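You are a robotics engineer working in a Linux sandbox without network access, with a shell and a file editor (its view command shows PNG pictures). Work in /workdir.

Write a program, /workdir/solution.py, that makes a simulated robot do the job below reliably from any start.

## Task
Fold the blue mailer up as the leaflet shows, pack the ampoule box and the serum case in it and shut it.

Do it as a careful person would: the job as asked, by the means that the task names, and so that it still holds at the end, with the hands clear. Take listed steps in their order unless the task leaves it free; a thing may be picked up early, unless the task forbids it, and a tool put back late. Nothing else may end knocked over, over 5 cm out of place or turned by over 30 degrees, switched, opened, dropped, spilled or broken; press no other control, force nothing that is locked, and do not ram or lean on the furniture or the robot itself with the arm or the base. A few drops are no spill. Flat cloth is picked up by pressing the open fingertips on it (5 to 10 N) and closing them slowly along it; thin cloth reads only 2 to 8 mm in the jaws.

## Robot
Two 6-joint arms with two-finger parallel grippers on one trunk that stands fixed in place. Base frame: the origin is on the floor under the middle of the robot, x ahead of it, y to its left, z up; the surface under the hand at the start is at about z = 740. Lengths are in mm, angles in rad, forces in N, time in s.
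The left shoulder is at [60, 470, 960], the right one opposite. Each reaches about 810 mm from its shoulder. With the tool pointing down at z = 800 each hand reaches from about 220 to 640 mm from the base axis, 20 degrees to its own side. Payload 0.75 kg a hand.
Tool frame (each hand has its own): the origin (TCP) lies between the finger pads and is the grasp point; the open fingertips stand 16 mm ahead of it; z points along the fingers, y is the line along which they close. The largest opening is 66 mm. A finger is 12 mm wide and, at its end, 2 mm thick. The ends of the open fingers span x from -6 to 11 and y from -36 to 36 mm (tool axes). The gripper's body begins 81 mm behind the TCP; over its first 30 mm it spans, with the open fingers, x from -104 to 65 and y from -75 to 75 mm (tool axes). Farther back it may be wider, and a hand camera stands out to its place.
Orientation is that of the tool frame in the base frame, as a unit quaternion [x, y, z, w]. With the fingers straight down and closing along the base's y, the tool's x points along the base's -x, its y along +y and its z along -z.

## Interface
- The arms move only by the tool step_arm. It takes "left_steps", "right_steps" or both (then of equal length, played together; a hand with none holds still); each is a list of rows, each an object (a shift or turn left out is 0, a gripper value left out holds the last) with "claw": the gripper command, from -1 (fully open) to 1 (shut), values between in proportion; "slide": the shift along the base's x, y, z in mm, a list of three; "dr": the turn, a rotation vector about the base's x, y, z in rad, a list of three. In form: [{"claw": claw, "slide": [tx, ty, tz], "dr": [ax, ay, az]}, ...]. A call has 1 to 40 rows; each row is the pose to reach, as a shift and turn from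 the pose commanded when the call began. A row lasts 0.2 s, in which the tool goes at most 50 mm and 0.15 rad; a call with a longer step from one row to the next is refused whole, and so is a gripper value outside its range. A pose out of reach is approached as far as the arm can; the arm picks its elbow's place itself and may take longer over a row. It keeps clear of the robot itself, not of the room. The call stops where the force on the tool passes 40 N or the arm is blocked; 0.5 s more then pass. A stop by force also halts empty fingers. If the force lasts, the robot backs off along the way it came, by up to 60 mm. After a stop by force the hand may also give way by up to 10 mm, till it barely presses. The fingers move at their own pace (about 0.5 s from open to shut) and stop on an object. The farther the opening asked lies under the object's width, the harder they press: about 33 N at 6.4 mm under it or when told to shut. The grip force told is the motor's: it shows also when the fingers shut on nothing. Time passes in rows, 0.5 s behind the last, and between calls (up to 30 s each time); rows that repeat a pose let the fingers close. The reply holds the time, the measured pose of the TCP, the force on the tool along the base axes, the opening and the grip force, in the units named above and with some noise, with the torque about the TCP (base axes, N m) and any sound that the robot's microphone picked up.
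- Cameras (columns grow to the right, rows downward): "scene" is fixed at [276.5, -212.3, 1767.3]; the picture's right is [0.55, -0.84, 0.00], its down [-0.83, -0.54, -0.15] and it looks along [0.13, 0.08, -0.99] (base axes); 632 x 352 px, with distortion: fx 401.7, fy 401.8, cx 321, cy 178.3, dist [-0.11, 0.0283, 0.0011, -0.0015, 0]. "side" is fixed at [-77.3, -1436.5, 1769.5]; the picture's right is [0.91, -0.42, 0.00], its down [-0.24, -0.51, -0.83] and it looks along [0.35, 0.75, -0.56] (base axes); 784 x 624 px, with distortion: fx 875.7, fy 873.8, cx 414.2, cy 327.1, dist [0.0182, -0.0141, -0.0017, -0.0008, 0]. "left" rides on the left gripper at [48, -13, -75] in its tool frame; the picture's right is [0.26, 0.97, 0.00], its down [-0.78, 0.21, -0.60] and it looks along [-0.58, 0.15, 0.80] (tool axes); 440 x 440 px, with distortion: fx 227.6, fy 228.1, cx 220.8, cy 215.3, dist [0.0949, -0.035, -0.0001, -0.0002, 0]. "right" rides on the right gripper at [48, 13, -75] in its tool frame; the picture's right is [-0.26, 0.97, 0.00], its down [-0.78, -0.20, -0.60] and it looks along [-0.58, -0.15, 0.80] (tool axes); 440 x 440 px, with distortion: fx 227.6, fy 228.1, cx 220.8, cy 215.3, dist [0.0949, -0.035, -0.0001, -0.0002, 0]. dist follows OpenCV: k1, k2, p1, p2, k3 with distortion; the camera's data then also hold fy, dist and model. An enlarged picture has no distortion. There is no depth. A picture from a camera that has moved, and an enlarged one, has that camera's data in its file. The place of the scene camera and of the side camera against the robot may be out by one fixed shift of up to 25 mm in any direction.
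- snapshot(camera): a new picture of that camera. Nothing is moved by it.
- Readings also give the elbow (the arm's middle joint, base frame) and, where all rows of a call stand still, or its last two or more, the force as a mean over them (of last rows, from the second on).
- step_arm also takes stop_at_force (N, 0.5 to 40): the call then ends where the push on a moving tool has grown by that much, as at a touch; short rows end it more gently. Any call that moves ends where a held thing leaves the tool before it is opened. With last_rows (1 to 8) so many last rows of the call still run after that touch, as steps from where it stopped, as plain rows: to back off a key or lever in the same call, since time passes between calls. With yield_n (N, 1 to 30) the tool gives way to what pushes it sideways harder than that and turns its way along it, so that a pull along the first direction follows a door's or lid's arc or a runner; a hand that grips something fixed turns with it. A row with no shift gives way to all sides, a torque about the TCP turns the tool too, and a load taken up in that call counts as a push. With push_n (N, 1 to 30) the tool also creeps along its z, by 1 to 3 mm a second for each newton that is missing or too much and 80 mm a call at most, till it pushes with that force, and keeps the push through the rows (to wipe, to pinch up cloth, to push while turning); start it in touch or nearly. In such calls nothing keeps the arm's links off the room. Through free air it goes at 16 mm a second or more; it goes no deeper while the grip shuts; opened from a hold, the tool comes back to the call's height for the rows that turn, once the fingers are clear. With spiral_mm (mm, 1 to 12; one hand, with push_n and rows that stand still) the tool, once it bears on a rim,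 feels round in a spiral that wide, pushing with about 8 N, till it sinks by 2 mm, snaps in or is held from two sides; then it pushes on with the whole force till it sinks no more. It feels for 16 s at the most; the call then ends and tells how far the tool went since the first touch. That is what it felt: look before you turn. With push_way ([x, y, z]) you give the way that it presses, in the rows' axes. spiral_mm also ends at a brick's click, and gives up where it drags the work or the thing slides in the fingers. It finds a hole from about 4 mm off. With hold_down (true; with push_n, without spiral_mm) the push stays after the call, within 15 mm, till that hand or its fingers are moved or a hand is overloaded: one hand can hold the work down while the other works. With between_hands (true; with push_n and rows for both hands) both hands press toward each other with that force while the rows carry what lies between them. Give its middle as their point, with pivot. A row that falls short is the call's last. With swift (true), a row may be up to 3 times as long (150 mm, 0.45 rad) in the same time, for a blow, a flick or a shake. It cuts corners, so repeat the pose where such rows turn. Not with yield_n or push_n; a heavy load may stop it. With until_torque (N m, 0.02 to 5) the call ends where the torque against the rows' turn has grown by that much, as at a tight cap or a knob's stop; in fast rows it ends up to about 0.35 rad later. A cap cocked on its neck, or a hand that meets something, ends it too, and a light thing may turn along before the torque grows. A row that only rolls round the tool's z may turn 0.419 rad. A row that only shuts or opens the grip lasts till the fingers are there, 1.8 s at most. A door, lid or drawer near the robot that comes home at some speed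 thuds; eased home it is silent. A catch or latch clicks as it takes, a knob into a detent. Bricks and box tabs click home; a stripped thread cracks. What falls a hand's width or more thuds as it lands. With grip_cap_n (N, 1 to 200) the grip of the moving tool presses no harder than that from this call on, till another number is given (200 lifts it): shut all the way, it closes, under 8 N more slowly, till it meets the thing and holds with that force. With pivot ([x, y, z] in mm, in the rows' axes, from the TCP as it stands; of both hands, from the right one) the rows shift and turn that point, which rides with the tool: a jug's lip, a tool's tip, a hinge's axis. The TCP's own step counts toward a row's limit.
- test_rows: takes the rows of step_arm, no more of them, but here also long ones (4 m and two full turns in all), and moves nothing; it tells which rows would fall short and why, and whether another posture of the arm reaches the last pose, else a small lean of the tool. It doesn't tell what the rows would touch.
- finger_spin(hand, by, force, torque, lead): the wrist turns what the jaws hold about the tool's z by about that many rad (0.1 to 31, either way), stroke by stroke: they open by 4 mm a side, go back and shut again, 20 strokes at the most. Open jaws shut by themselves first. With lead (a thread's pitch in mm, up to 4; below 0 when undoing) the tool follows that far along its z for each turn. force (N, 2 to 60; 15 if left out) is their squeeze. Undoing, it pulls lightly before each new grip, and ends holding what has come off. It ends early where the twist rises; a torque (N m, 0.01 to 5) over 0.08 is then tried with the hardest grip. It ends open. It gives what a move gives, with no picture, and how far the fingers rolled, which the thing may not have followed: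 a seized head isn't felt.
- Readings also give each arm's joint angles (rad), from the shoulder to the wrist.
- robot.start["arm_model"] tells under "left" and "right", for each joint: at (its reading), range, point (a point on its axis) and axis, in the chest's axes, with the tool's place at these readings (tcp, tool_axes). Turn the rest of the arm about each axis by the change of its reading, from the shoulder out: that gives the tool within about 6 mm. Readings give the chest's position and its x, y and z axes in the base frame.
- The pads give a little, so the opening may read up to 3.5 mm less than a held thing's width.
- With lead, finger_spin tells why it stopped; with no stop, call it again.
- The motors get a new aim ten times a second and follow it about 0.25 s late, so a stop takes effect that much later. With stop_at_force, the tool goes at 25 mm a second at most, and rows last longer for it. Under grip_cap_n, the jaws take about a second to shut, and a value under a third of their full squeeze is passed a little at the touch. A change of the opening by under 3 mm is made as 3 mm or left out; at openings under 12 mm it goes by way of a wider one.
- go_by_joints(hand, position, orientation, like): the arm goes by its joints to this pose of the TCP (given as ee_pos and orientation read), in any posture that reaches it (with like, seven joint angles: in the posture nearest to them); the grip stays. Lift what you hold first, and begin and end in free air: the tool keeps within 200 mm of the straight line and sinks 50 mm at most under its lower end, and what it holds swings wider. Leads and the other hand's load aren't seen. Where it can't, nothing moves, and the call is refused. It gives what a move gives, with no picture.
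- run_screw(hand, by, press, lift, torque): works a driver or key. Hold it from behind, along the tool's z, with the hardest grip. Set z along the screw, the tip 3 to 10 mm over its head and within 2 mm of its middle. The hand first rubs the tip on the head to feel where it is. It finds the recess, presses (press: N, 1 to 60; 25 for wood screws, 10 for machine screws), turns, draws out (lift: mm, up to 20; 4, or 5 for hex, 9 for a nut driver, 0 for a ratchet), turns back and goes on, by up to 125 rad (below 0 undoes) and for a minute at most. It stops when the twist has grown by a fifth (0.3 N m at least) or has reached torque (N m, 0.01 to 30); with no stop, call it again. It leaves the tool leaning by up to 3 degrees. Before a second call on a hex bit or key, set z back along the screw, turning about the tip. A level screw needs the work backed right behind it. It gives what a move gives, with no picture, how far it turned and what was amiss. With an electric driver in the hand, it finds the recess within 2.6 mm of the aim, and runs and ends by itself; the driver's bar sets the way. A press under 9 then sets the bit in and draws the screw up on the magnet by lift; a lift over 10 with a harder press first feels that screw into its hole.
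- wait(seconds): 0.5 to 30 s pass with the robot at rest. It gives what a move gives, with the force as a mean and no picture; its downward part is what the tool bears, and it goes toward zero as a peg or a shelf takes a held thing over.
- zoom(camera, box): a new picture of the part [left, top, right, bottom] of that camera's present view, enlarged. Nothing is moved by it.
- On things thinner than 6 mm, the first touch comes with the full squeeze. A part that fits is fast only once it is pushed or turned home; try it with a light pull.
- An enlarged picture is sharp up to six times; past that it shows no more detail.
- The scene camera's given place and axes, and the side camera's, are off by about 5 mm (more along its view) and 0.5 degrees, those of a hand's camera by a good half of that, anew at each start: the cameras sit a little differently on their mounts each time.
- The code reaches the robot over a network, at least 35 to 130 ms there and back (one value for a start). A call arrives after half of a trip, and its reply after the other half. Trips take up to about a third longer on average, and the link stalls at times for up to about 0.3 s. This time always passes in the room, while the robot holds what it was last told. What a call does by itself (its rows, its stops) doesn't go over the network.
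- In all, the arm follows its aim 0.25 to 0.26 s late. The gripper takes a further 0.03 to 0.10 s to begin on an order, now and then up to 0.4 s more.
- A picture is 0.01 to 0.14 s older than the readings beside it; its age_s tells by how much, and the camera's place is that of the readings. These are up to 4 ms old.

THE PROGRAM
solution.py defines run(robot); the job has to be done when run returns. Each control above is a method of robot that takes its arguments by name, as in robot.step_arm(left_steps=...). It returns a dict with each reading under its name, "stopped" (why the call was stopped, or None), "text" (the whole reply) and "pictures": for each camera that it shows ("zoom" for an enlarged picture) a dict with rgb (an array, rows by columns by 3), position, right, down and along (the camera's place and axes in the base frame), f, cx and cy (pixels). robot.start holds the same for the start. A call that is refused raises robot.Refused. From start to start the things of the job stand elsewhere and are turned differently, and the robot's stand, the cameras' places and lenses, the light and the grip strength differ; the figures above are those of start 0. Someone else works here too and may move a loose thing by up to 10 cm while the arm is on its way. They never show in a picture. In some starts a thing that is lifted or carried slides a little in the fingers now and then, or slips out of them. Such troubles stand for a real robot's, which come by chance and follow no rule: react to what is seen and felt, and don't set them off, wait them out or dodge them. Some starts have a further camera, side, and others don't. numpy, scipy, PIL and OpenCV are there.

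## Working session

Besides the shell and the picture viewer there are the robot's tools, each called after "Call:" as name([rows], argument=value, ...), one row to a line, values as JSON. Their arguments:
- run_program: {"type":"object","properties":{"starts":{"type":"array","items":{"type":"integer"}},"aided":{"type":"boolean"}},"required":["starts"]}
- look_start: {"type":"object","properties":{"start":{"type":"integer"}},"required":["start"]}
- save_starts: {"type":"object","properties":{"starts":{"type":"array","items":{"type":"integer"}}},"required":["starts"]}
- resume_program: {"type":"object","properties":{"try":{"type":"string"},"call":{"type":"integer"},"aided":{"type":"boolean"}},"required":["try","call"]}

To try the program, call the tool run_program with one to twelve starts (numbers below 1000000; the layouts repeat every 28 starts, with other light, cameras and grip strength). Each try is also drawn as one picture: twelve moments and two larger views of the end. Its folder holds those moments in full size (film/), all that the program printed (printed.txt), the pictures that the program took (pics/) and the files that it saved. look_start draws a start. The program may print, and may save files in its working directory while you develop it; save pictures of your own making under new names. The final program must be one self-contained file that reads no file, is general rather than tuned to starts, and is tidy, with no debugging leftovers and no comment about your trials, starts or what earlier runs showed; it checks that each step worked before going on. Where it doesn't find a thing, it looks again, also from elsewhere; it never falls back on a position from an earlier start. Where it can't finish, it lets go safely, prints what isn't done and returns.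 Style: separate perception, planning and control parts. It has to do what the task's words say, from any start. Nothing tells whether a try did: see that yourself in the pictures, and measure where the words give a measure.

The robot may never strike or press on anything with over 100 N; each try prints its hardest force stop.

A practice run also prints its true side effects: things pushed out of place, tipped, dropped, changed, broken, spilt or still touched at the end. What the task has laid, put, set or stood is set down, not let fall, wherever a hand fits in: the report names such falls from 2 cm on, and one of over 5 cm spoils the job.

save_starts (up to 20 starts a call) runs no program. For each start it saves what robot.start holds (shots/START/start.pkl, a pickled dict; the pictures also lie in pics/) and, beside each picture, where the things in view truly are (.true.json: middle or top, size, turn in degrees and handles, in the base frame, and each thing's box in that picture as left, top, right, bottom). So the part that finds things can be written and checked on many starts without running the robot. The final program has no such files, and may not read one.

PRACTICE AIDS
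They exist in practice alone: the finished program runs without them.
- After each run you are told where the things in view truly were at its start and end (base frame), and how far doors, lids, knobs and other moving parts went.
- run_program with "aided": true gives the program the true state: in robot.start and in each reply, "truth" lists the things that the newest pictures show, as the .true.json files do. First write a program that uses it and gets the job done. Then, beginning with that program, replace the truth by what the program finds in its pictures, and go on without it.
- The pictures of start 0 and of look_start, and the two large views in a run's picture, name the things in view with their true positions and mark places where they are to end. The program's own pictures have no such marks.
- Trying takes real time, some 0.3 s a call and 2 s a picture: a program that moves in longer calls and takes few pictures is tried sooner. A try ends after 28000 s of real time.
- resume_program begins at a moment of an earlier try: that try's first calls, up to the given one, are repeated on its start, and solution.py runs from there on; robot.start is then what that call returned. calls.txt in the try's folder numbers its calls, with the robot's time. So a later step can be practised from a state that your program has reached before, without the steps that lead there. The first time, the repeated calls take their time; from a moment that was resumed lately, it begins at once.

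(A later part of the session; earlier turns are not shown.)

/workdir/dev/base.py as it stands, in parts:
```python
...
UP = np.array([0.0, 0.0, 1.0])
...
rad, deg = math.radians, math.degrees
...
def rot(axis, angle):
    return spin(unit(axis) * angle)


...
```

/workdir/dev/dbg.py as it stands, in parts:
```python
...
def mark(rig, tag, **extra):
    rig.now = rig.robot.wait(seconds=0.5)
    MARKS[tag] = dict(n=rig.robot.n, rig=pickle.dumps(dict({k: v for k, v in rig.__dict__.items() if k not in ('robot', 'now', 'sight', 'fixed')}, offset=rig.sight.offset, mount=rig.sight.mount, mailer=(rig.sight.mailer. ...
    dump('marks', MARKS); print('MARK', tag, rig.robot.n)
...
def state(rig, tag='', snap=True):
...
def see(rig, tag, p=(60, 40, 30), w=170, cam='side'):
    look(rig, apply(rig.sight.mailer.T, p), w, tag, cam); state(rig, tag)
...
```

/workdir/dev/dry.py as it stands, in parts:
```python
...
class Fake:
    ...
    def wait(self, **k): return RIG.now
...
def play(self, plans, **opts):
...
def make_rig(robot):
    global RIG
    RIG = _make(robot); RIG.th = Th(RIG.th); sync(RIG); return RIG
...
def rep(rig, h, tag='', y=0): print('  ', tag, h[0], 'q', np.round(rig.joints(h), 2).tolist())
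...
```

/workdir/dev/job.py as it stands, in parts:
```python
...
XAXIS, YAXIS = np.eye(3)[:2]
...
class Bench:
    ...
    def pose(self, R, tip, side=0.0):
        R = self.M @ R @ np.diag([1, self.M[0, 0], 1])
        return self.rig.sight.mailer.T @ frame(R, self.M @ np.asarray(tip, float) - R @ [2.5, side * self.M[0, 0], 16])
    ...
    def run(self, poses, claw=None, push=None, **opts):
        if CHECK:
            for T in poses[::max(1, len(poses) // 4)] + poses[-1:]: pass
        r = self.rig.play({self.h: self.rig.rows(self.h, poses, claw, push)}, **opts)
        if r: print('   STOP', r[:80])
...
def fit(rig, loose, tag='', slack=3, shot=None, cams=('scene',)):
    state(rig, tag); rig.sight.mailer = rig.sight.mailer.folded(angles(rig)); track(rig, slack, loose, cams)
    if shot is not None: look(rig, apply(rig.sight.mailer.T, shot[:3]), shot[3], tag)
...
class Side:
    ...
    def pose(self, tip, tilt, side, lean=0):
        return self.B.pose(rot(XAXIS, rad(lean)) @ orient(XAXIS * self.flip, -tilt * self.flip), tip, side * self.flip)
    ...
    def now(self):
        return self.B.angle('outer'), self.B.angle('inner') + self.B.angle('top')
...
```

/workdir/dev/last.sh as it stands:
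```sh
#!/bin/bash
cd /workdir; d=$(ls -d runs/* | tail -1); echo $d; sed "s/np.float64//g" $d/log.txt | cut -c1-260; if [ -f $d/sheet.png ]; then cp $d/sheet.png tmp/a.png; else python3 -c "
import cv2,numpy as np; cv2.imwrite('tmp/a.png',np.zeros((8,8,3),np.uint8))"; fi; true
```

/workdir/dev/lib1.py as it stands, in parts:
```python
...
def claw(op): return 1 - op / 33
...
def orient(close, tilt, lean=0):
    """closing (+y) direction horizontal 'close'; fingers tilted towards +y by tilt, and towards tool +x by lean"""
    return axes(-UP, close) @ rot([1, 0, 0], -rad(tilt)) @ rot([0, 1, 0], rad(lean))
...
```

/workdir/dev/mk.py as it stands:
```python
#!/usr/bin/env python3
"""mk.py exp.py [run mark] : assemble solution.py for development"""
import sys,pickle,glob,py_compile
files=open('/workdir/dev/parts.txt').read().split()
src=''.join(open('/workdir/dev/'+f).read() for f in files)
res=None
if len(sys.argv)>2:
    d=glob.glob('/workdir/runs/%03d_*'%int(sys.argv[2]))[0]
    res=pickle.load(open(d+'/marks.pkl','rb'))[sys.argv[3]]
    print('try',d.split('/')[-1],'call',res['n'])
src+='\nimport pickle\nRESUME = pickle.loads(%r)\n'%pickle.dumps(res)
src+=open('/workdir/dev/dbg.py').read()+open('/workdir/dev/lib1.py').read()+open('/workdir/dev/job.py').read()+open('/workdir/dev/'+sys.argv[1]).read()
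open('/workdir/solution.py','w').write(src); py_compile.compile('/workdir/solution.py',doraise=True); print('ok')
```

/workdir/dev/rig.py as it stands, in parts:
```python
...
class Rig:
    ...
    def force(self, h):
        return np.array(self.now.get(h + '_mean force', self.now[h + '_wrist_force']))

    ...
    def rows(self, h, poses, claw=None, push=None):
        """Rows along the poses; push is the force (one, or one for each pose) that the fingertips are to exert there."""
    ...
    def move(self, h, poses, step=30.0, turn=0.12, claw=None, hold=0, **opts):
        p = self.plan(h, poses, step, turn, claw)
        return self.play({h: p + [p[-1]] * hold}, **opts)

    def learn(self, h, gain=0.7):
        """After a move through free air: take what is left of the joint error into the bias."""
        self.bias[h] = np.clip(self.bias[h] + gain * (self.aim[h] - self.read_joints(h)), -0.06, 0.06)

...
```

```bash
cd /workdir; dev/last.sh
```

```text
runs/046_start1
[A 35 50] t=521 ([382.0, -57.0, 744.0], -90.0, 1) BW=82 FW=88 LBE=103 LFE=104 LOW=2 LWT=5 RFE=81 RIW=20 RLW=14 ROW=27 RWT=38
   r tip [155.2 -11.9  89.3] aim [152.4 -12.   90.1] F [ 3.5 -0.4 -5.4] q 1.46 0.80 2.40 op 66.0  
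[A 75 75] t=524 ([382.0, -57.0, 741.0], -90.0, 0) BW=82 FW=89 LBE=101 LFE=102 RFE=90 RIW=15 RLW=14 ROW=90 RWT=33
   r tip [ 64.9 -10.8  93.6] aim [ 65.7 -12.   92.1] F [ 4.8 -4.9  4.3] q 1.39 0.61 2.69 op 65.8  
[A 92 106] t=527 ([382.0, -57.0, 741.0], -90.0, 0) BW=83 FW=89 LBE=101 LFE=102 RBE=90 RFE=90 RIW=38 ROW=90 RWT=70
   r tip [ 37.6 -10.5  54.4] aim [ 39.5 -12.   53.1] F [ 5.6 -5.2  4.2] q 1.42 0.53 2.69 op 65.8  
[rest] t=532 ([382.0, -57.0, 741.0], -90.0, 0) BW=83 FW=89 LBE=101 LFE=102 LIW=3 LWT=5 RIW=17 RLW=14 RWT=35
   track [382.  -55.6] yaw -89.7 [472. 378.] {'B': (83, (0.1)), 'F': (89, (0.3))}
MARK A 418
  B r tip [111.7   0.9  41.1] aim [112.9   1.4  40.1] F [ 7.3 -5.1  3.7] q -0.22 0.60 -2.12 op 66.0  
[B120] t=558 ([382.0, -57.0, 741.0], -90.0, 0) BW=83 FW=89 LBE=101 LFE=102 LWT=5 RBE=90 RFE=90 RIW=45 RLW=14 ROW=90 RWT=73
  B r tip [120.1   0.2  32.9] aim [122.1   0.   32.1] F [ 5.8 -4.8  4. ] q -0.30 0.67 -2.04 op 66.0  
[B140] t=560 ([382.0, -57.0, 741.0], -90.0, 0) BW=83 FW=89 LBE=101 LFE=102 LWT=5 RBE=90 RIW=58 RLW=14 ROW=90 RWT=80
[40] t=562 ([382.0, -57.0, 741.0], -90.0, 0) BW=84 FW=89 LBE=101 LFE=102 LWT=5 RBE=90 RIW=57 RLW=14 ROW=90 RWT=82
MARK B 441
  sq r tip [62.8 -0.4 26.1] aim [63.5  0.  27. ] F [-1.1 -0.6  4.1] q -0.30 0.68 -2.03 op 32.5  
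   grip 0.6
[32] t=565 ([382.0, -54.0, 741.0], -89.0, 0) BW=84 FW=90 LBE=104 LFE=105 LWT=5 RBE=89 RIW=64 RLW=14 ROW=89 RWT=89
  sq r tip [69.7 -0.1 23.9] aim [71.5 -0.  24. ] F [-4.6  1.5  3.5] q -0.31 0.67 -2.03 op 24.0  
   grip 0.2
[24] t=567 ([382.0, -54.0, 741.0], -89.0, 0) BW=84 FW=90 LBE=104 LFE=105 LWT=5 RIW=73 RLW=14 ROW=89 RWT=90
  sq r tip [73.6  0.  23.8] aim [78.5  0.  22. ] F [-9.5  3.6  4.2] q -0.31 0.65 -2.03 op 19.5  
   grip 10.9
[17] t=569 ([382.0, -55.0, 741.0], -89.0, 0) BW=84 FW=90 LBE=103 LFE=105 LWT=5 RIW=81 RLW=14 ROW=89 RWT=85
  sq r tip [79.3  0.1 23.9] aim [83.5  0.  21. ] F [-9.2  4.8 -0.7] q -0.31 0.65 -2.03 op 13.5  
   grip 6.8
[12] t=571 ([382.0, -55.0, 741.0], -89.0, 0) BW=84 FW=90 LBE=104 LFE=105 LWT=5 RIW=102 RLW=14 ROW=89 RWT=72
  sq r tip [83.1 -0.5 23.3] aim [87.5 -0.  20. ] F [-10.4   4.9  -0.8] q -0.32 0.64 -2.03 op 8.5  
   grip 16.0
[8] t=573 ([382.0, -54.0, 741.0], -89.0, 0) BW=84 FW=90 LBE=104 LFE=106 LWT=5 RIW=111 RLW=14 ROW=90 RWT=69
  sq r tip [85.3  0.  24.1] aim [92.5  0.  20. ] F [-13.3   6.6  -1.8] q -0.32 0.63 -2.03 op 8.5  
   grip 15.8
[3] t=575 ([382.0, -55.0, 741.0], -89.0, 0) BW=84 FW=90 LBE=104 LFE=105 LWT=5 RIW=111 RLW=14 ROW=90 RWT=69
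[open] t=576 ([382.0, -55.0, 741.0], -89.0, 0) BW=84 FW=90 LBE=104 LFE=105 LWT=5 RIW=94 RLW=14 ROW=89 RWT=71
```

View /workdir/tmp/a.png

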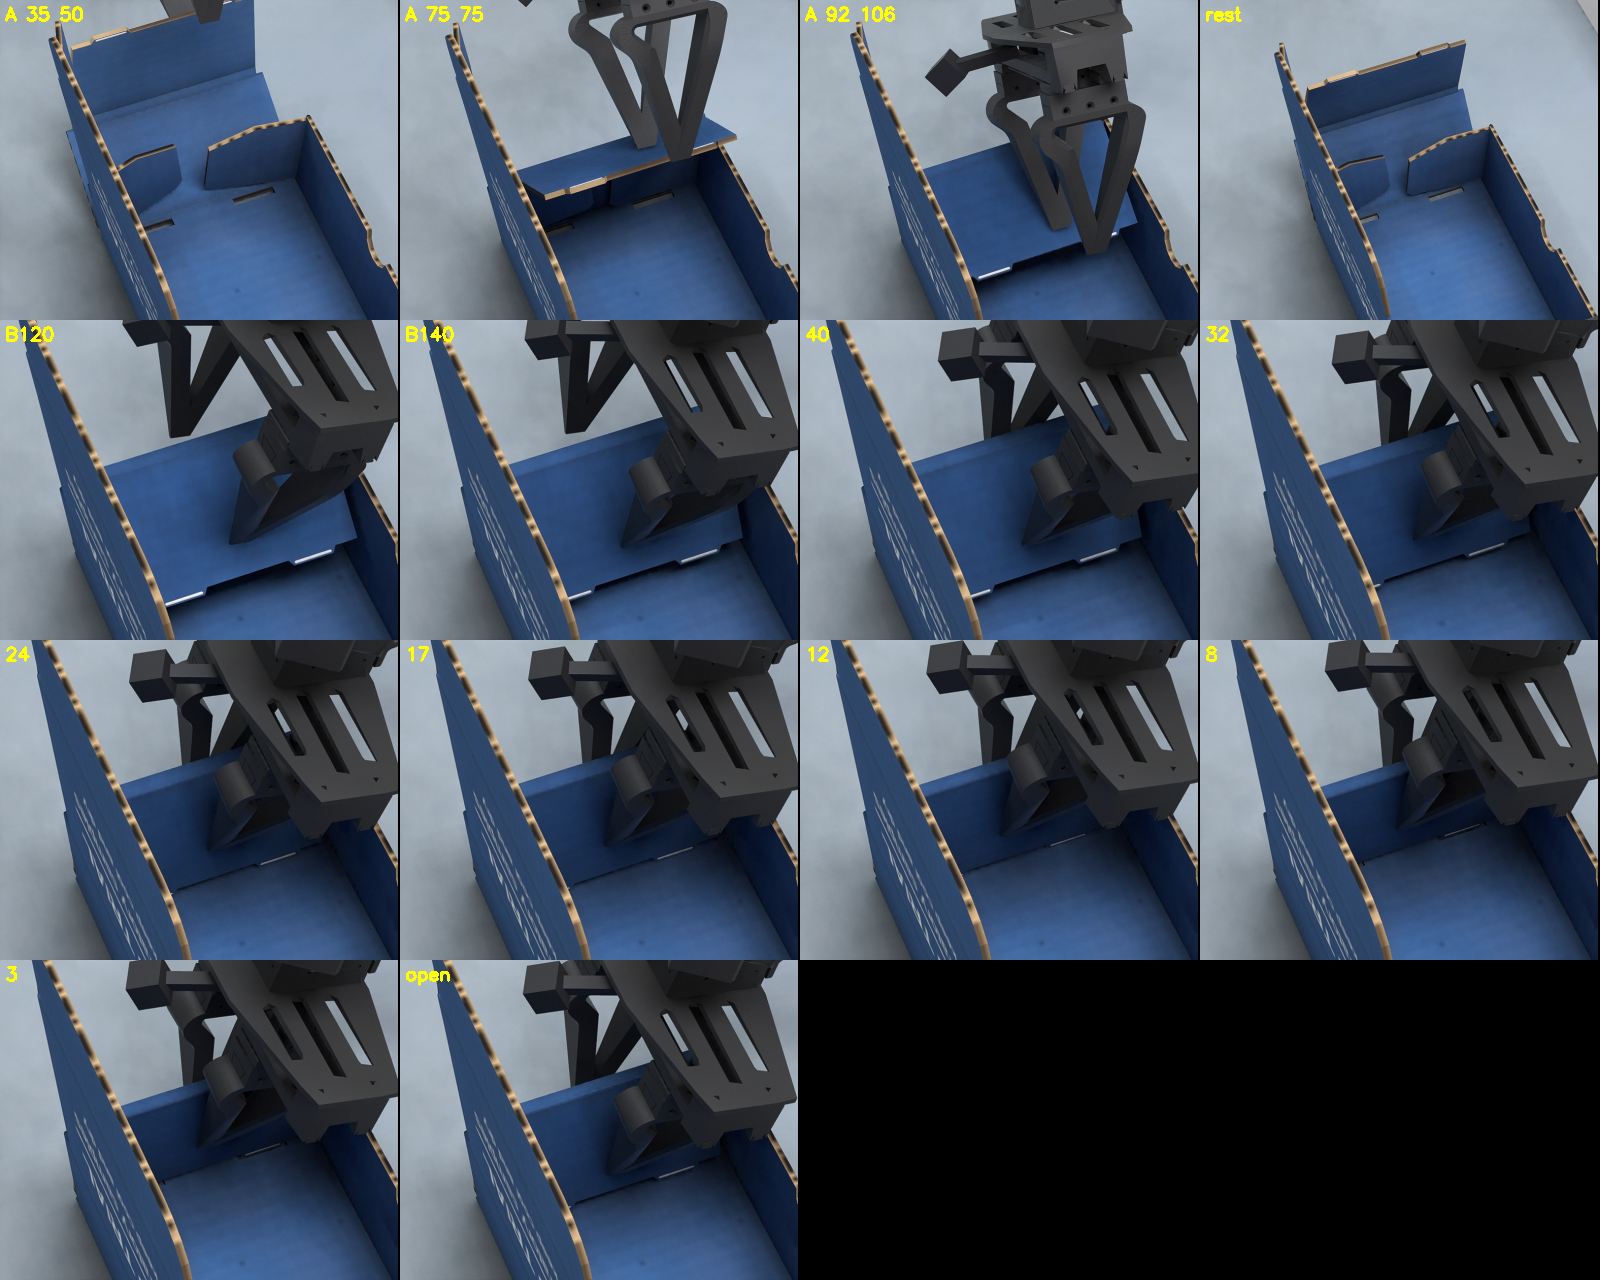

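```bash
cd /workdir/dev; cat > e32.py <<'E'
def main(robot):
    rig = make_rig(robot); h = 'right'; fake = 'Fake' in globals()
    s = Side(rig, h); B = s.Bp; shot = lambda t: see(rig, t, (86, -25, 20), 45)
    for o, z in ((32, 27), (24, 27), (17, 27), (12, 27), (3, 27)):
        rig.play({h: rig.rows(h, [s.pose([97 - (o < 10) * 4, 0, z], 0, o / 2, 14)] * 3, claw=claw(o))}); rep(rig, h, 'sq', -o / 2); print('   grip', rig.now['right_finger_force']); state(rig)
    shot('sq')
    for z, F in ((24, 5), (21, 10), (18, 15)):
        rig.play({h: rig.rows(h, [s.pose([93, 0, z], 0, 1.5, 14)] * 3, push=-UP * F)}); rep(rig, h, 'dn', -1.5); print('   grip', rig.now['right_finger_force']); shot(str(z))
    rig.move(h, s.pose([95.5, 0, 20], 0, 4, 14), claw=claw(40), hold=3); shot('open')
E
python3 mk.py e32.py 46 B; python3 dry.py | grep -v ' q ' | awk '!s[$0]++'
```

```text
try 046_start1 call 441
ok
   grip 0.2
```

Call:
resume_program(try="046_start1", call=441, aided=true)

```text
start 1: the program ran to its end; ended at 581 s after 56 calls; force stops 0; side effects: trial box left front ear is still touched; trial box left back ear is still touched; picture: runs/047_start1/film.png
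truly, at the start (base frame, mm): blue mailer middle [380.0, -159.0, 741.0], turned -94.0 degrees; ampoule box middle [359.0, 198.0, 749.0], turned 43.0 degrees; blue mailer inside top [384.0, -160.0, 743.0], turned -94.0 degrees; serum case middle [412.0, -496.0, 749.0], turned 93.0 degrees; blue mailer left inner wall middle [392.0, 31.0, 741.0], turned to 0.0 degrees (shut 90.0, open 0.0); blue mailer left wall top middle [390.0, -2.0, 741.0], turned to 0.0 degrees (shut 90.0, open 0.0); blue mailer left outer wall middle [388.0, -36.0, 741.0], turned to -0.0 degrees (shut 90.0, open 0.0); blue mailer left front ear middle [299.0, -38.0, 741.0], turned to -0.0 degrees (shut 90.0, open 0.0); blue mailer right inner wall middle [367.0, -350.0, 741.0], turned to 0.0 degrees (shut 90.0, open 0.0); blue mailer right wall top middle [369.0, -317.0, 741.0], turned to 0.0 degrees (shut 90.0, open 0.0); blue mailer left back ear middle [475.0, -49.0, 741.0], turned to 0.0 degrees (shut 90.0, open 0.0); blue mailer right outer wall middle [372.0, -283.0, 741.0], turned to -0.0 degrees (shut 90.0, open 0.0); blue mailer right back ear middle [460.0, -281.0, 741.0], turned to 0.0 degrees (shut 90.0, open 0.0); blue mailer right front ear middle [284.0, -269.0, 741.0], turned to -0.0 degrees (shut 90.0, open 0.0); blue mailer front wall middle [291.0, -154.0, 741.0], turned to 0.0 degrees (shut 90.0, open 0.0); blue mailer back wall middle [469.0, -165.0, 741.0], turned to -0.0 degrees (shut 90.0, open 0.0)
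truly, at the end (base frame, mm): blue mailer middle [382.0, -59.0, 741.0], turned -89.0 degrees; ampoule box middle [555.0, 246.0, 749.0], turned 45.0 degrees; blue mailer inside top [386.0, -59.0, 743.0], turned -89.0 degrees; serum case middle [412.0, -496.0, 749.0], turned 93.0 degrees; blue mailer right inner wall middle [383.0, -145.0, 774.0], turned to 103.1 degrees (shut 90.0, open 0.0); blue mailer right outer wall middle [383.0, -152.0, 772.0], turned to 89.7 degrees (shut 90.0, open 0.0); blue mailer right wall top middle [383.0, -149.0, 803.0], turned to 76.0 degrees (shut 90.0, open 0.0); blue mailer left front ear middle [347.0, 27.0, 771.0], turned to 98.4 degrees (shut 90.0, open 0.0); blue mailer left back ear middle [417.0, 29.0, 774.0], turned to 96.7 degrees (shut 90.0, open 0.0); blue mailer left outer wall middle [380.0, 65.0, 742.0], turned to 0.9 degrees (shut 90.0, open 0.0); blue mailer front wall middle [322.0, -59.0, 772.0], turned to 88.9 degrees (shut 90.0, open 0.0); blue mailer left lid wing middle [454.0, 47.0, 860.0], turned to 0.1 degrees (shut 90.0, open 0.0); blue mailer back wall middle [444.0, -58.0, 772.0], turned to 83.2 degrees (shut 90.0, open 0.0); blue mailer left wall top middle [380.0, 99.0, 743.0], turned to 5.0 degrees (shut 90.0, open 0.0); blue mailer right lid wing middle [451.0, -162.0, 861.0], turned to 13.7 degrees (shut 90.0, open 0.0); blue mailer lid middle [455.0, -58.0, 859.0], turned to -0.4 degrees (shut 90.0, open 0.0)
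truly, parts that move: blue mailer left inner wall turns from 90 (shut) to 0 (open) degrees: 0 at the start, 0 to 3 on the way, 3 at the end; blue mailer left wall top turns from 90 (shut) to 0 (open) degrees: 0 at the start, 0 to 5 on the way, 5 at the end; blue mailer left outer wall turns from 90 (shut) to 0 (open) degrees: -0 at the start, -0 to 1.6 on the way, 0.9 at the end; blue mailer left front ear turns from 90 (shut) to 0 (open) degrees: -0 at the start, -0 to 105.8 on the way, 98.4 at the end; blue mailer right inner wall turns from 90 (shut) to 0 (open) degrees: 0 at the start, 0 to 110.1 on the way, 103.1 at the end; blue mailer right wall top turns from 90 (shut) to 0 (open) degrees: 0 at the start, 0 to 89.8 on the way, 76 at the end; blue mailer left back ear turns from 90 (shut) to 0 (open) degrees: 0 at the start, 0 to 104.4 on the way, 96.7 at the end; blue mailer right outer wall turns from 90 (shut) to 0 (open) degrees: -0 at the start, -0 to 90.4 on the way, 89.7 at the end
```

```bash
cd /workdir; dev/last.sh
```

```text
runs/047_start1
  sq r tip [64.1 -0.1 26.9] aim [65. -0. 27.] F [-1.5 -0.2  4.4] q -0.30 0.68 -2.03 op 32.5  
   grip 0.3
[] t=565 ([382.0, -54.0, 741.0], -89.0, 0) BW=84 FW=90 LBE=104 LFE=106 LWT=5 RBE=89 RFE=90 RIW=66 RLW=14 ROW=89 RWT=89
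  sq r tip [70.6 -1.2 25.4] aim [73.  0. 27.] F [-10.    5.6  -4.2] q -0.31 0.67 -2.03 op 25.0  
   grip 1.0
[] t=567 ([382.0, -54.0, 741.0], -89.0, 0) BW=84 FW=90 LBE=104 LFE=106 LWT=5 RIW=74 RLW=14 ROW=89 RWT=90
  sq r tip [76.3 -1.8 25.6] aim [80.  0. 27.] F [-11.5   5.5  -0.3] q -0.31 0.66 -2.04 op 18.2  
   grip 4.2
[] t=569 ([381.0, -56.0, 742.0], -89.0, 0) BW=84 FW=90 LBE=102 LFE=104 LWT=5 RIW=86 RLW=14 ROW=89 RWT=82
   STOPPED call 459 stopped in row 3 (right hand): the held thing left the tool; the commanded pose is now the measured one [0.9, -0.4, 1.4] [-2.0, -2.5, 0.3]
  sq r tip [82.  -0.5 26.9] aim [82.  -0.5 26.9] F [-9.5  5.2 -0.9] q -0.31 0.65 -2.04 op 11.8 stopped in row 3 (right hand): the held thing left the tool; the commanded pose is now the measured one stopped in row 3 (right hand): the held thing left the tool; 
   grip 0.5
[] t=571 ([382.0, -55.0, 741.0], -89.0, 0) BW=84 FW=90 LBE=103 LFE=104 LWT=5 RIW=109 RLW=14 ROW=90 RWT=69
  sq r tip [87.6 -0.3 30.3] aim [90. -0. 27.] F [-6.6  4.4 -6.1] q -0.31 0.66 -2.04 op 8.8  
   grip 12.1
[] t=573 ([382.0, -57.0, 743.0], -89.0, 1) BW=83 FW=89 LBE=102 LFE=102 LOW=1 LWT=5 RIW=110 RLW=14 ROW=90 RWT=70
[sq] t=573 ([382.0, -58.0, 743.0], -89.0, 1) BW=83 FW=89 LBE=102 LFE=102 LOW=1 LWT=5 RIW=110 RLW=14 ROW=90 RWT=70
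  dn r tip [89.8 -0.8 27.3] aim [92.8 -2.7 18.8] F [-2.1  0.9  3.2] q -0.31 0.65 -2.03 op 8.8  
   grip 11.8
[24] t=575 ([382.0, -59.0, 741.0], -89.0, 0) BW=83 FW=89 LBE=99 LFE=99 LWT=5 RIW=109 RLW=14 ROW=90 RWT=71
  dn r tip [89.8 -0.8 26.4] aim [95.7 -5.5 10.6] F [-0.5 -2.1 13.2] q -0.31 0.65 -2.03 op 8.8  
   grip 12.1
[21] t=577 ([382.0, -59.0, 741.0], -89.0, 0) BW=83 FW=89 LBE=97 LFE=99 LWT=5 RIW=107 RLW=14 ROW=90 RWT=73
  dn r tip [89.6 -0.2 22.8] aim [98.7 -8.3  2.6] F [-3.   1.3 15.9] q -0.31 0.64 -2.03 op 9.0  
   grip 12.3
[18] t=578 ([382.0, -59.0, 741.0], -89.0, 0) BW=83 FW=89 LBE=97 LFE=99 LWT=5 RIW=104 RLW=14 ROW=90 RWT=76
[open] t=580 ([382.0, -59.0, 741.0], -89.0, 0) BW=83 FW=89 LBE=97 LFE=98 LWT=5 RIW=103 RLW=14 ROW=90 RWT=76
```

View /workdir/tmp/a.png

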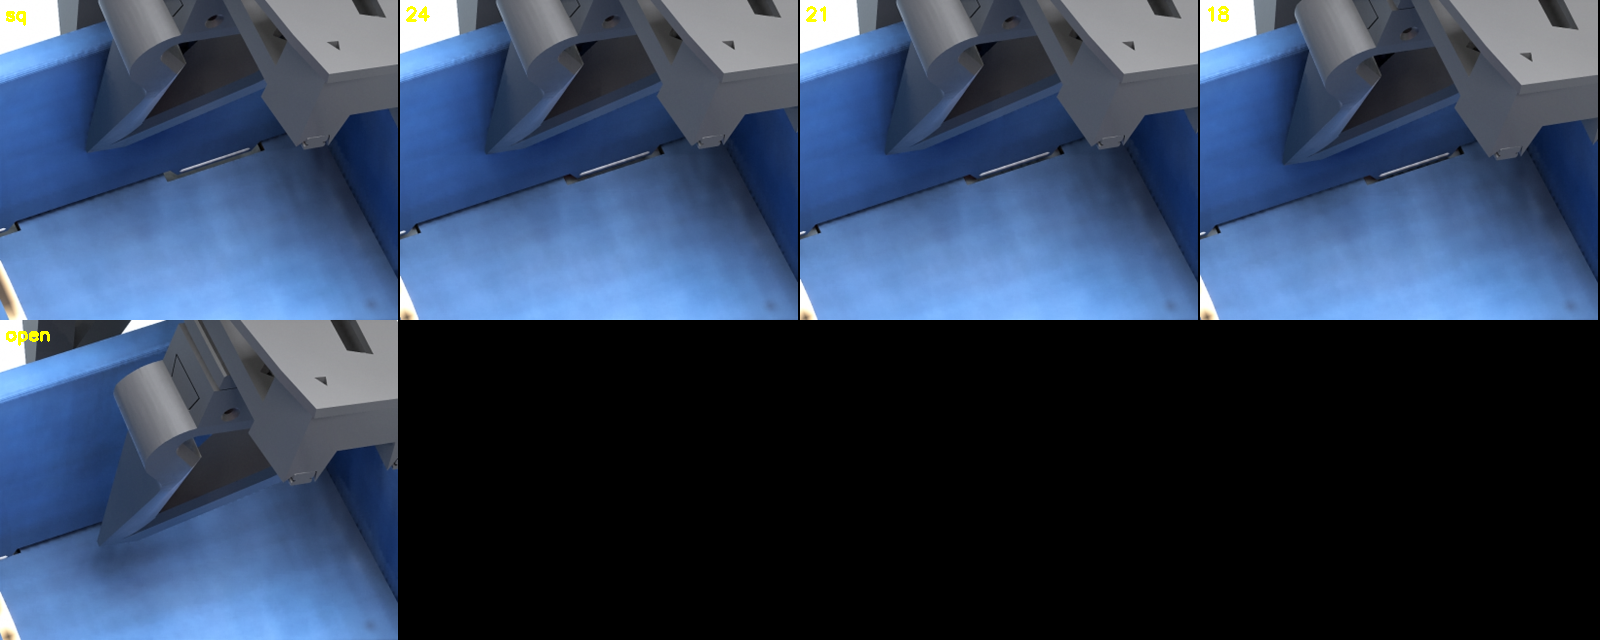

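```bash
cd /workdir/dev; cat > e32.py <<'E'
def main(robot):
    rig = make_rig(robot); h = 'right'; fake = 'Fake' in globals()
    s = Side(rig, h); B = s.Bp; shot = lambda t: see(rig, t, (86, -25, 20), 45)
    O = [36, 32, 28, 24, 20, 16, 12, 8, 4, 0, 0, 0]
    rig.play({h: rig.rows(h, [s.pose([96, 0, 28], 0, max(o, 9) / 2, 14) for o in O], claw=[claw(o) for o in O], push=-UP * 2)}); rep(rig, h, 'sq', -4); print('   grip', rig.now['right_finger_force'], rig.force('left')); state(rig)
    for z, F in ((26, 8), (24, 14), (22, 20)):
        rig.play({h: rig.rows(h, [s.pose([96, 0, z], 0, 4.5, 14)] * 3, push=-UP * F)}); rep(rig, h, 'dn', -4); print('   grip', rig.now['right_finger_force'], rig.force('left')); state(rig)
    shot('down')
    rig.move(h, s.pose([96, 0, 24], 0, 4, 14), claw=claw(30), hold=3); state(rig, 'open')
    rig.move(h, s.pose([96, 0, 85], 0, 4, 14), 20); fit(rig, {'back': 8}); mark(rig, 'rolled')
    P = lambda z: s.B.pose(rot(XAXIS, rad(14)) @ orient(YAXIS, 0) @ rot(UP, rad(-90)), [87.5, 0, z])
    P = lambda z: s.pose([87, 0, z], 0, 0, 14)
    rig.move(h, P(75), claw=1, hold=3); rig.learn(h)
    for F in (5, 12, 20, 26):
        s.B.run([P(66)] * 3, push=-UP * F); rep(rig, h, 'top'); state(rig)
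    shot('pressed')
    rig.move(h, P(85)); shot('free'); print(rig.robot.wait(seconds=5)['text'][-300:]); state(rig)
E
python3 mk.py e32.py 46 B; python3 dry.py 2>&1| grep -v ' q ' | awk '!s[$0]++'
```

```text
try 046_start1 call 441
ok
   grip 0.2 [ 0.6 -1.6  1.4]
```

Call:
resume_program(try="046_start1", call=441, aided=true)

```text
start 1: the program ran to its end; ended at 594 s after 76 calls; force stops 0; side effects: trial box left front ear is still touched; trial box left back ear is still touched; picture: runs/048_start1/film.png
truly, at the start (base frame, mm): blue mailer middle [380.0, -159.0, 741.0], turned -94.0 degrees; ampoule box middle [359.0, 198.0, 749.0], turned 43.0 degrees; blue mailer inside top [384.0, -160.0, 743.0], turned -94.0 degrees; serum case middle [412.0, -496.0, 749.0], turned 93.0 degrees; blue mailer left inner wall middle [392.0, 31.0, 741.0], turned to 0.0 degrees (shut 90.0, open 0.0); blue mailer left wall top middle [390.0, -2.0, 741.0], turned to 0.0 degrees (shut 90.0, open 0.0); blue mailer left outer wall middle [388.0, -36.0, 741.0], turned to -0.0 degrees (shut 90.0, open 0.0); blue mailer left front ear middle [299.0, -38.0, 741.0], turned to -0.0 degrees (shut 90.0, open 0.0); blue mailer right inner wall middle [367.0, -350.0, 741.0], turned to 0.0 degrees (shut 90.0, open 0.0); blue mailer right wall top middle [369.0, -317.0, 741.0], turned to 0.0 degrees (shut 90.0, open 0.0); blue mailer left back ear middle [475.0, -49.0, 741.0], turned to 0.0 degrees (shut 90.0, open 0.0); blue mailer right outer wall middle [372.0, -283.0, 741.0], turned to -0.0 degrees (shut 90.0, open 0.0); blue mailer right back ear middle [460.0, -281.0, 741.0], turned to 0.0 degrees (shut 90.0, open 0.0); blue mailer right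 front ear middle [284.0, -269.0, 741.0], turned to -0.0 degrees (shut 90.0, open 0.0); blue mailer front wall middle [291.0, -154.0, 741.0], turned to 0.0 degrees (shut 90.0, open 0.0); blue mailer back wall middle [469.0, -165.0, 741.0], turned to -0.0 degrees (shut 90.0, open 0.0)
truly, at the end (base frame, mm): blue mailer middle [380.0, -56.0, 741.0], turned -90.0 degrees; ampoule box middle [555.0, 246.0, 749.0], turned 45.0 degrees; blue mailer inside top [384.0, -56.0, 743.0], turned -90.0 degrees; serum case middle [412.0, -496.0, 749.0], turned 93.0 degrees; blue mailer right wall top middle [379.0, -146.0, 802.0], turned to 94.9 degrees (shut 90.0, open 0.0); blue mailer left front ear middle [347.0, 28.0, 771.0], turned to 103.5 degrees (shut 90.0, open 0.0); blue mailer left back ear middle [415.0, 28.0, 772.0], turned to 101.4 degrees (shut 90.0, open 0.0); blue mailer right inner wall middle [379.0, -143.0, 772.0], turned to 85.4 degrees (shut 90.0, open 0.0); blue mailer right outer wall middle [379.0, -150.0, 772.0], turned to 89.6 degrees (shut 90.0, open 0.0); blue mailer right lid wing middle [441.0, -160.0, 861.0], turned to 13.7 degrees (shut 90.0, open 0.0); blue mailer right front ear middle [347.0, -146.0, 771.0], turned to 89.5 degrees (shut 90.0, open 0.0); blue mailer right back ear middle [414.0, -147.0, 772.0], turned to 89.5 degrees (shut 90.0, open 0.0); blue mailer left outer wall middle [380.0, 68.0, 742.0], turned to 0.4 degrees (shut 90.0, open 0.0); blue mailer left lid wing middle [447.0, 48.0, 861.0], turned to 0.1 degrees (shut 90.0, open 0.0); blue mailer front wall middle [321.0, -56.0, 772.0], turned to 90.0 degrees (shut 90.0, open 0.0); blue mailer back wall middle [441.0, -57.0, 772.0], turned to 86.4 degrees (shut 90.0,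 open 0.0)
truly, parts that move: blue mailer left inner wall turns from 90 (shut) to 0 (open) degrees: 0 at the start, 0 to 0 on the way, 0 at the end; blue mailer left wall top turns from 90 (shut) to 0 (open) degrees: 0 at the start, 0 to 5 on the way, 5 at the end; blue mailer left outer wall turns from 90 (shut) to 0 (open) degrees: -0 at the start, -0 to 0.7 on the way, 0.4 at the end; blue mailer left front ear turns from 90 (shut) to 0 (open) degrees: -0 at the start, -0 to 104.6 on the way, 103.5 at the end; blue mailer right inner wall turns from 90 (shut) to 0 (open) degrees: 0 at the start, 0 to 110.7 on the way, 85.4 at the end; blue mailer right wall top turns from 90 (shut) to 0 (open) degrees: 0 at the start, 0 to 95 on the way, 94.9 at the end; blue mailer left back ear turns from 90 (shut) to 0 (open) degrees: 0 at the start, 0 to 102.8 on the way, 101.4 at the end; blue mailer right outer wall turns from 90 (shut) to 0 (open) degrees: -0 at the start, -0 to 90 on the way, 89.6 at the end
```

```bash
cd /workdir; dev/last.sh
```

```text
runs/048_start1
  sq r tip [83.3 -0.8 29. ] aim [88.6 -1.1 25.9] F [-10.7   5.8   0.3] q -0.31 0.66 -2.04 op 8.5  
   grip 12.7 [ 0.3 -1.1  9.3]
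[] t=566 ([381.0, -55.0, 741.0], -90.0, 0) BW=84 FW=90 LBE=103 LFE=105 LWT=5 RBE=90 RIW=111 RLW=14 ROW=90 RWT=69
  dn r tip [83.9 -1.6 28.4] aim [92.  -4.4 17.6] F [-5.   0.8 13.1] q -0.30 0.66 -2.04 op 8.8  
   grip 13.1 [ 1.1 -1.1  8.4]
[] t=568 ([381.0, -55.0, 741.0], -90.0, 0) BW=84 FW=90 LBE=103 LFE=104 LWT=5 RIW=108 RLW=14 ROW=90 RWT=72
  dn r tip [84.  -1.7 25.8] aim [95.5 -7.7  9.5] F [-1.6 -0.3 18.7] q -0.30 0.65 -2.03 op 8.5  
   grip 22.7 [ 0.5 -0.7  9.1]
[] t=570 ([381.0, -55.0, 741.0], -90.0, 0) BW=84 FW=90 LBE=102 LFE=104 LWT=5 RIW=102 RLW=14 ROW=90 RWT=78
   SOUND call 459 heard: click, click
  dn r tip [83.7 -1.8 25.1] aim [ 99.1 -11.1   1.4] F [-5.8  2.7 26.2] q -0.30 0.65 -2.03 op 8.5  heard: click, click
   grip 22.9 [ 0.5 -1.4  8.3]
[] t=572 ([381.0, -55.0, 741.0], -90.0, 0) BW=85 FW=90 LBE=102 LFE=104 LWT=5 RIW=100 RLW=14 ROW=90 RWT=81
[down] t=572 ([381.0, -55.0, 741.0], -90.0, 0) BW=86 FW=90 LBE=102 LFE=104 LWT=5 RIW=100 RLW=14 ROW=90 RWT=81
[open] t=574 ([381.0, -55.0, 741.0], -90.0, 0) BW=86 FW=90 LBE=102 LFE=104 LWT=5 RIW=99 RLW=14 ROW=90 RWT=80
[] t=576 ([381.0, -55.0, 741.0], -90.0, 0) BW=86 FW=90 LBE=102 LFE=104 LWT=5 RBE=90 RIW=99 RLW=14 ROW=90 RWT=80
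   track [381.7 -54.5] yaw -89.6 [351. 326.] {'B': (86, (0.1))}
MARK rolled 480
  top r tip [87.6 -0.5 67. ] aim [89.5 -2.6 60.5] F [-1.3  0.1 10.4] q -0.27 0.76 -2.08 op 0.0  
[] t=581 ([381.0, -55.0, 741.0], -90.0, 0) BW=86 FW=90 LBE=102 LFE=104 LWT=5 RBE=90 RIW=99 RLW=14 ROW=90 RWT=80
  top r tip [86.8 -0.9 66.4] aim [93.2 -6.3 52.9] F [-4.4  4.7 16.2] q -0.27 0.77 -2.08 op 0.0  
[] t=582 ([381.0, -55.0, 741.0], -90.0, 0) BW=86 FW=90 LBE=102 LFE=104 LWT=5 RBE=90 RIW=95 RLW=14 ROW=90 RWT=84
  top r tip [87.4 -1.1 66. ] aim [ 97.5 -10.7  44.4] F [-7.5  8.8 21.6] q -0.26 0.77 -2.08 op 0.0  
[] t=584 ([381.0, -55.0, 741.0], -90.0, 0) BW=86 FW=90 LBE=102 LFE=104 LWT=5 RBE=90 RIW=90 RLW=14 ROW=90 RWT=90
  top r tip [87.3 -1.  65.4] aim [100.8 -14.   38.1] F [-9.8 10.3 26.5] q -0.26 0.77 -2.08 op 0.0  
[] t=586 ([381.0, -55.0, 741.0], -90.0, 0) BW=86 FW=90 LBE=102 LFE=104 LWT=5 RBE=90 RIW=85 RLW=14 ROW=90 RWT=95
[pressed] t=586 ([381.0, -55.0, 741.0], -90.0, 0) BW=86 FW=90 LBE=102 LFE=104 RBE=90 RFE=90 RIW=85 RLW=14 ROW=90 RWT=95
[free] t=588 ([380.0, -56.0, 741.0], -90.0, 0) BW=86 FW=90 LBE=101 LFE=104 RBE=90 RFE=90 RIW=85 RLW=14 ROW=90 RWT=95
-4.72]
right_ft_torque: [0.12, -0.05, 0.0]
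right_opening: 0.0
right_finger_force: 15.8
right_joint angles: [0.915, 0.438, 0.0, 1.747, -0.328, 0.824, -2.175]
right_elbow: [170.8, -326.2, 1205.9]
chest position: [-0.1, -0.0, 960.0]
chest axes: [[1.0, 0.0, 0.0001], [0.0, 1.0, 0.0], [-0.0001, 0.0, 1.0]]
[] t=588 ([380.0, -56.0, 741.0], -90.0, 0) BW=86 FW=90 LBE=101 LFE=104 RBE=90 RFE=90 RIW=85 RLW=14 ROW=90 RWT=95
```

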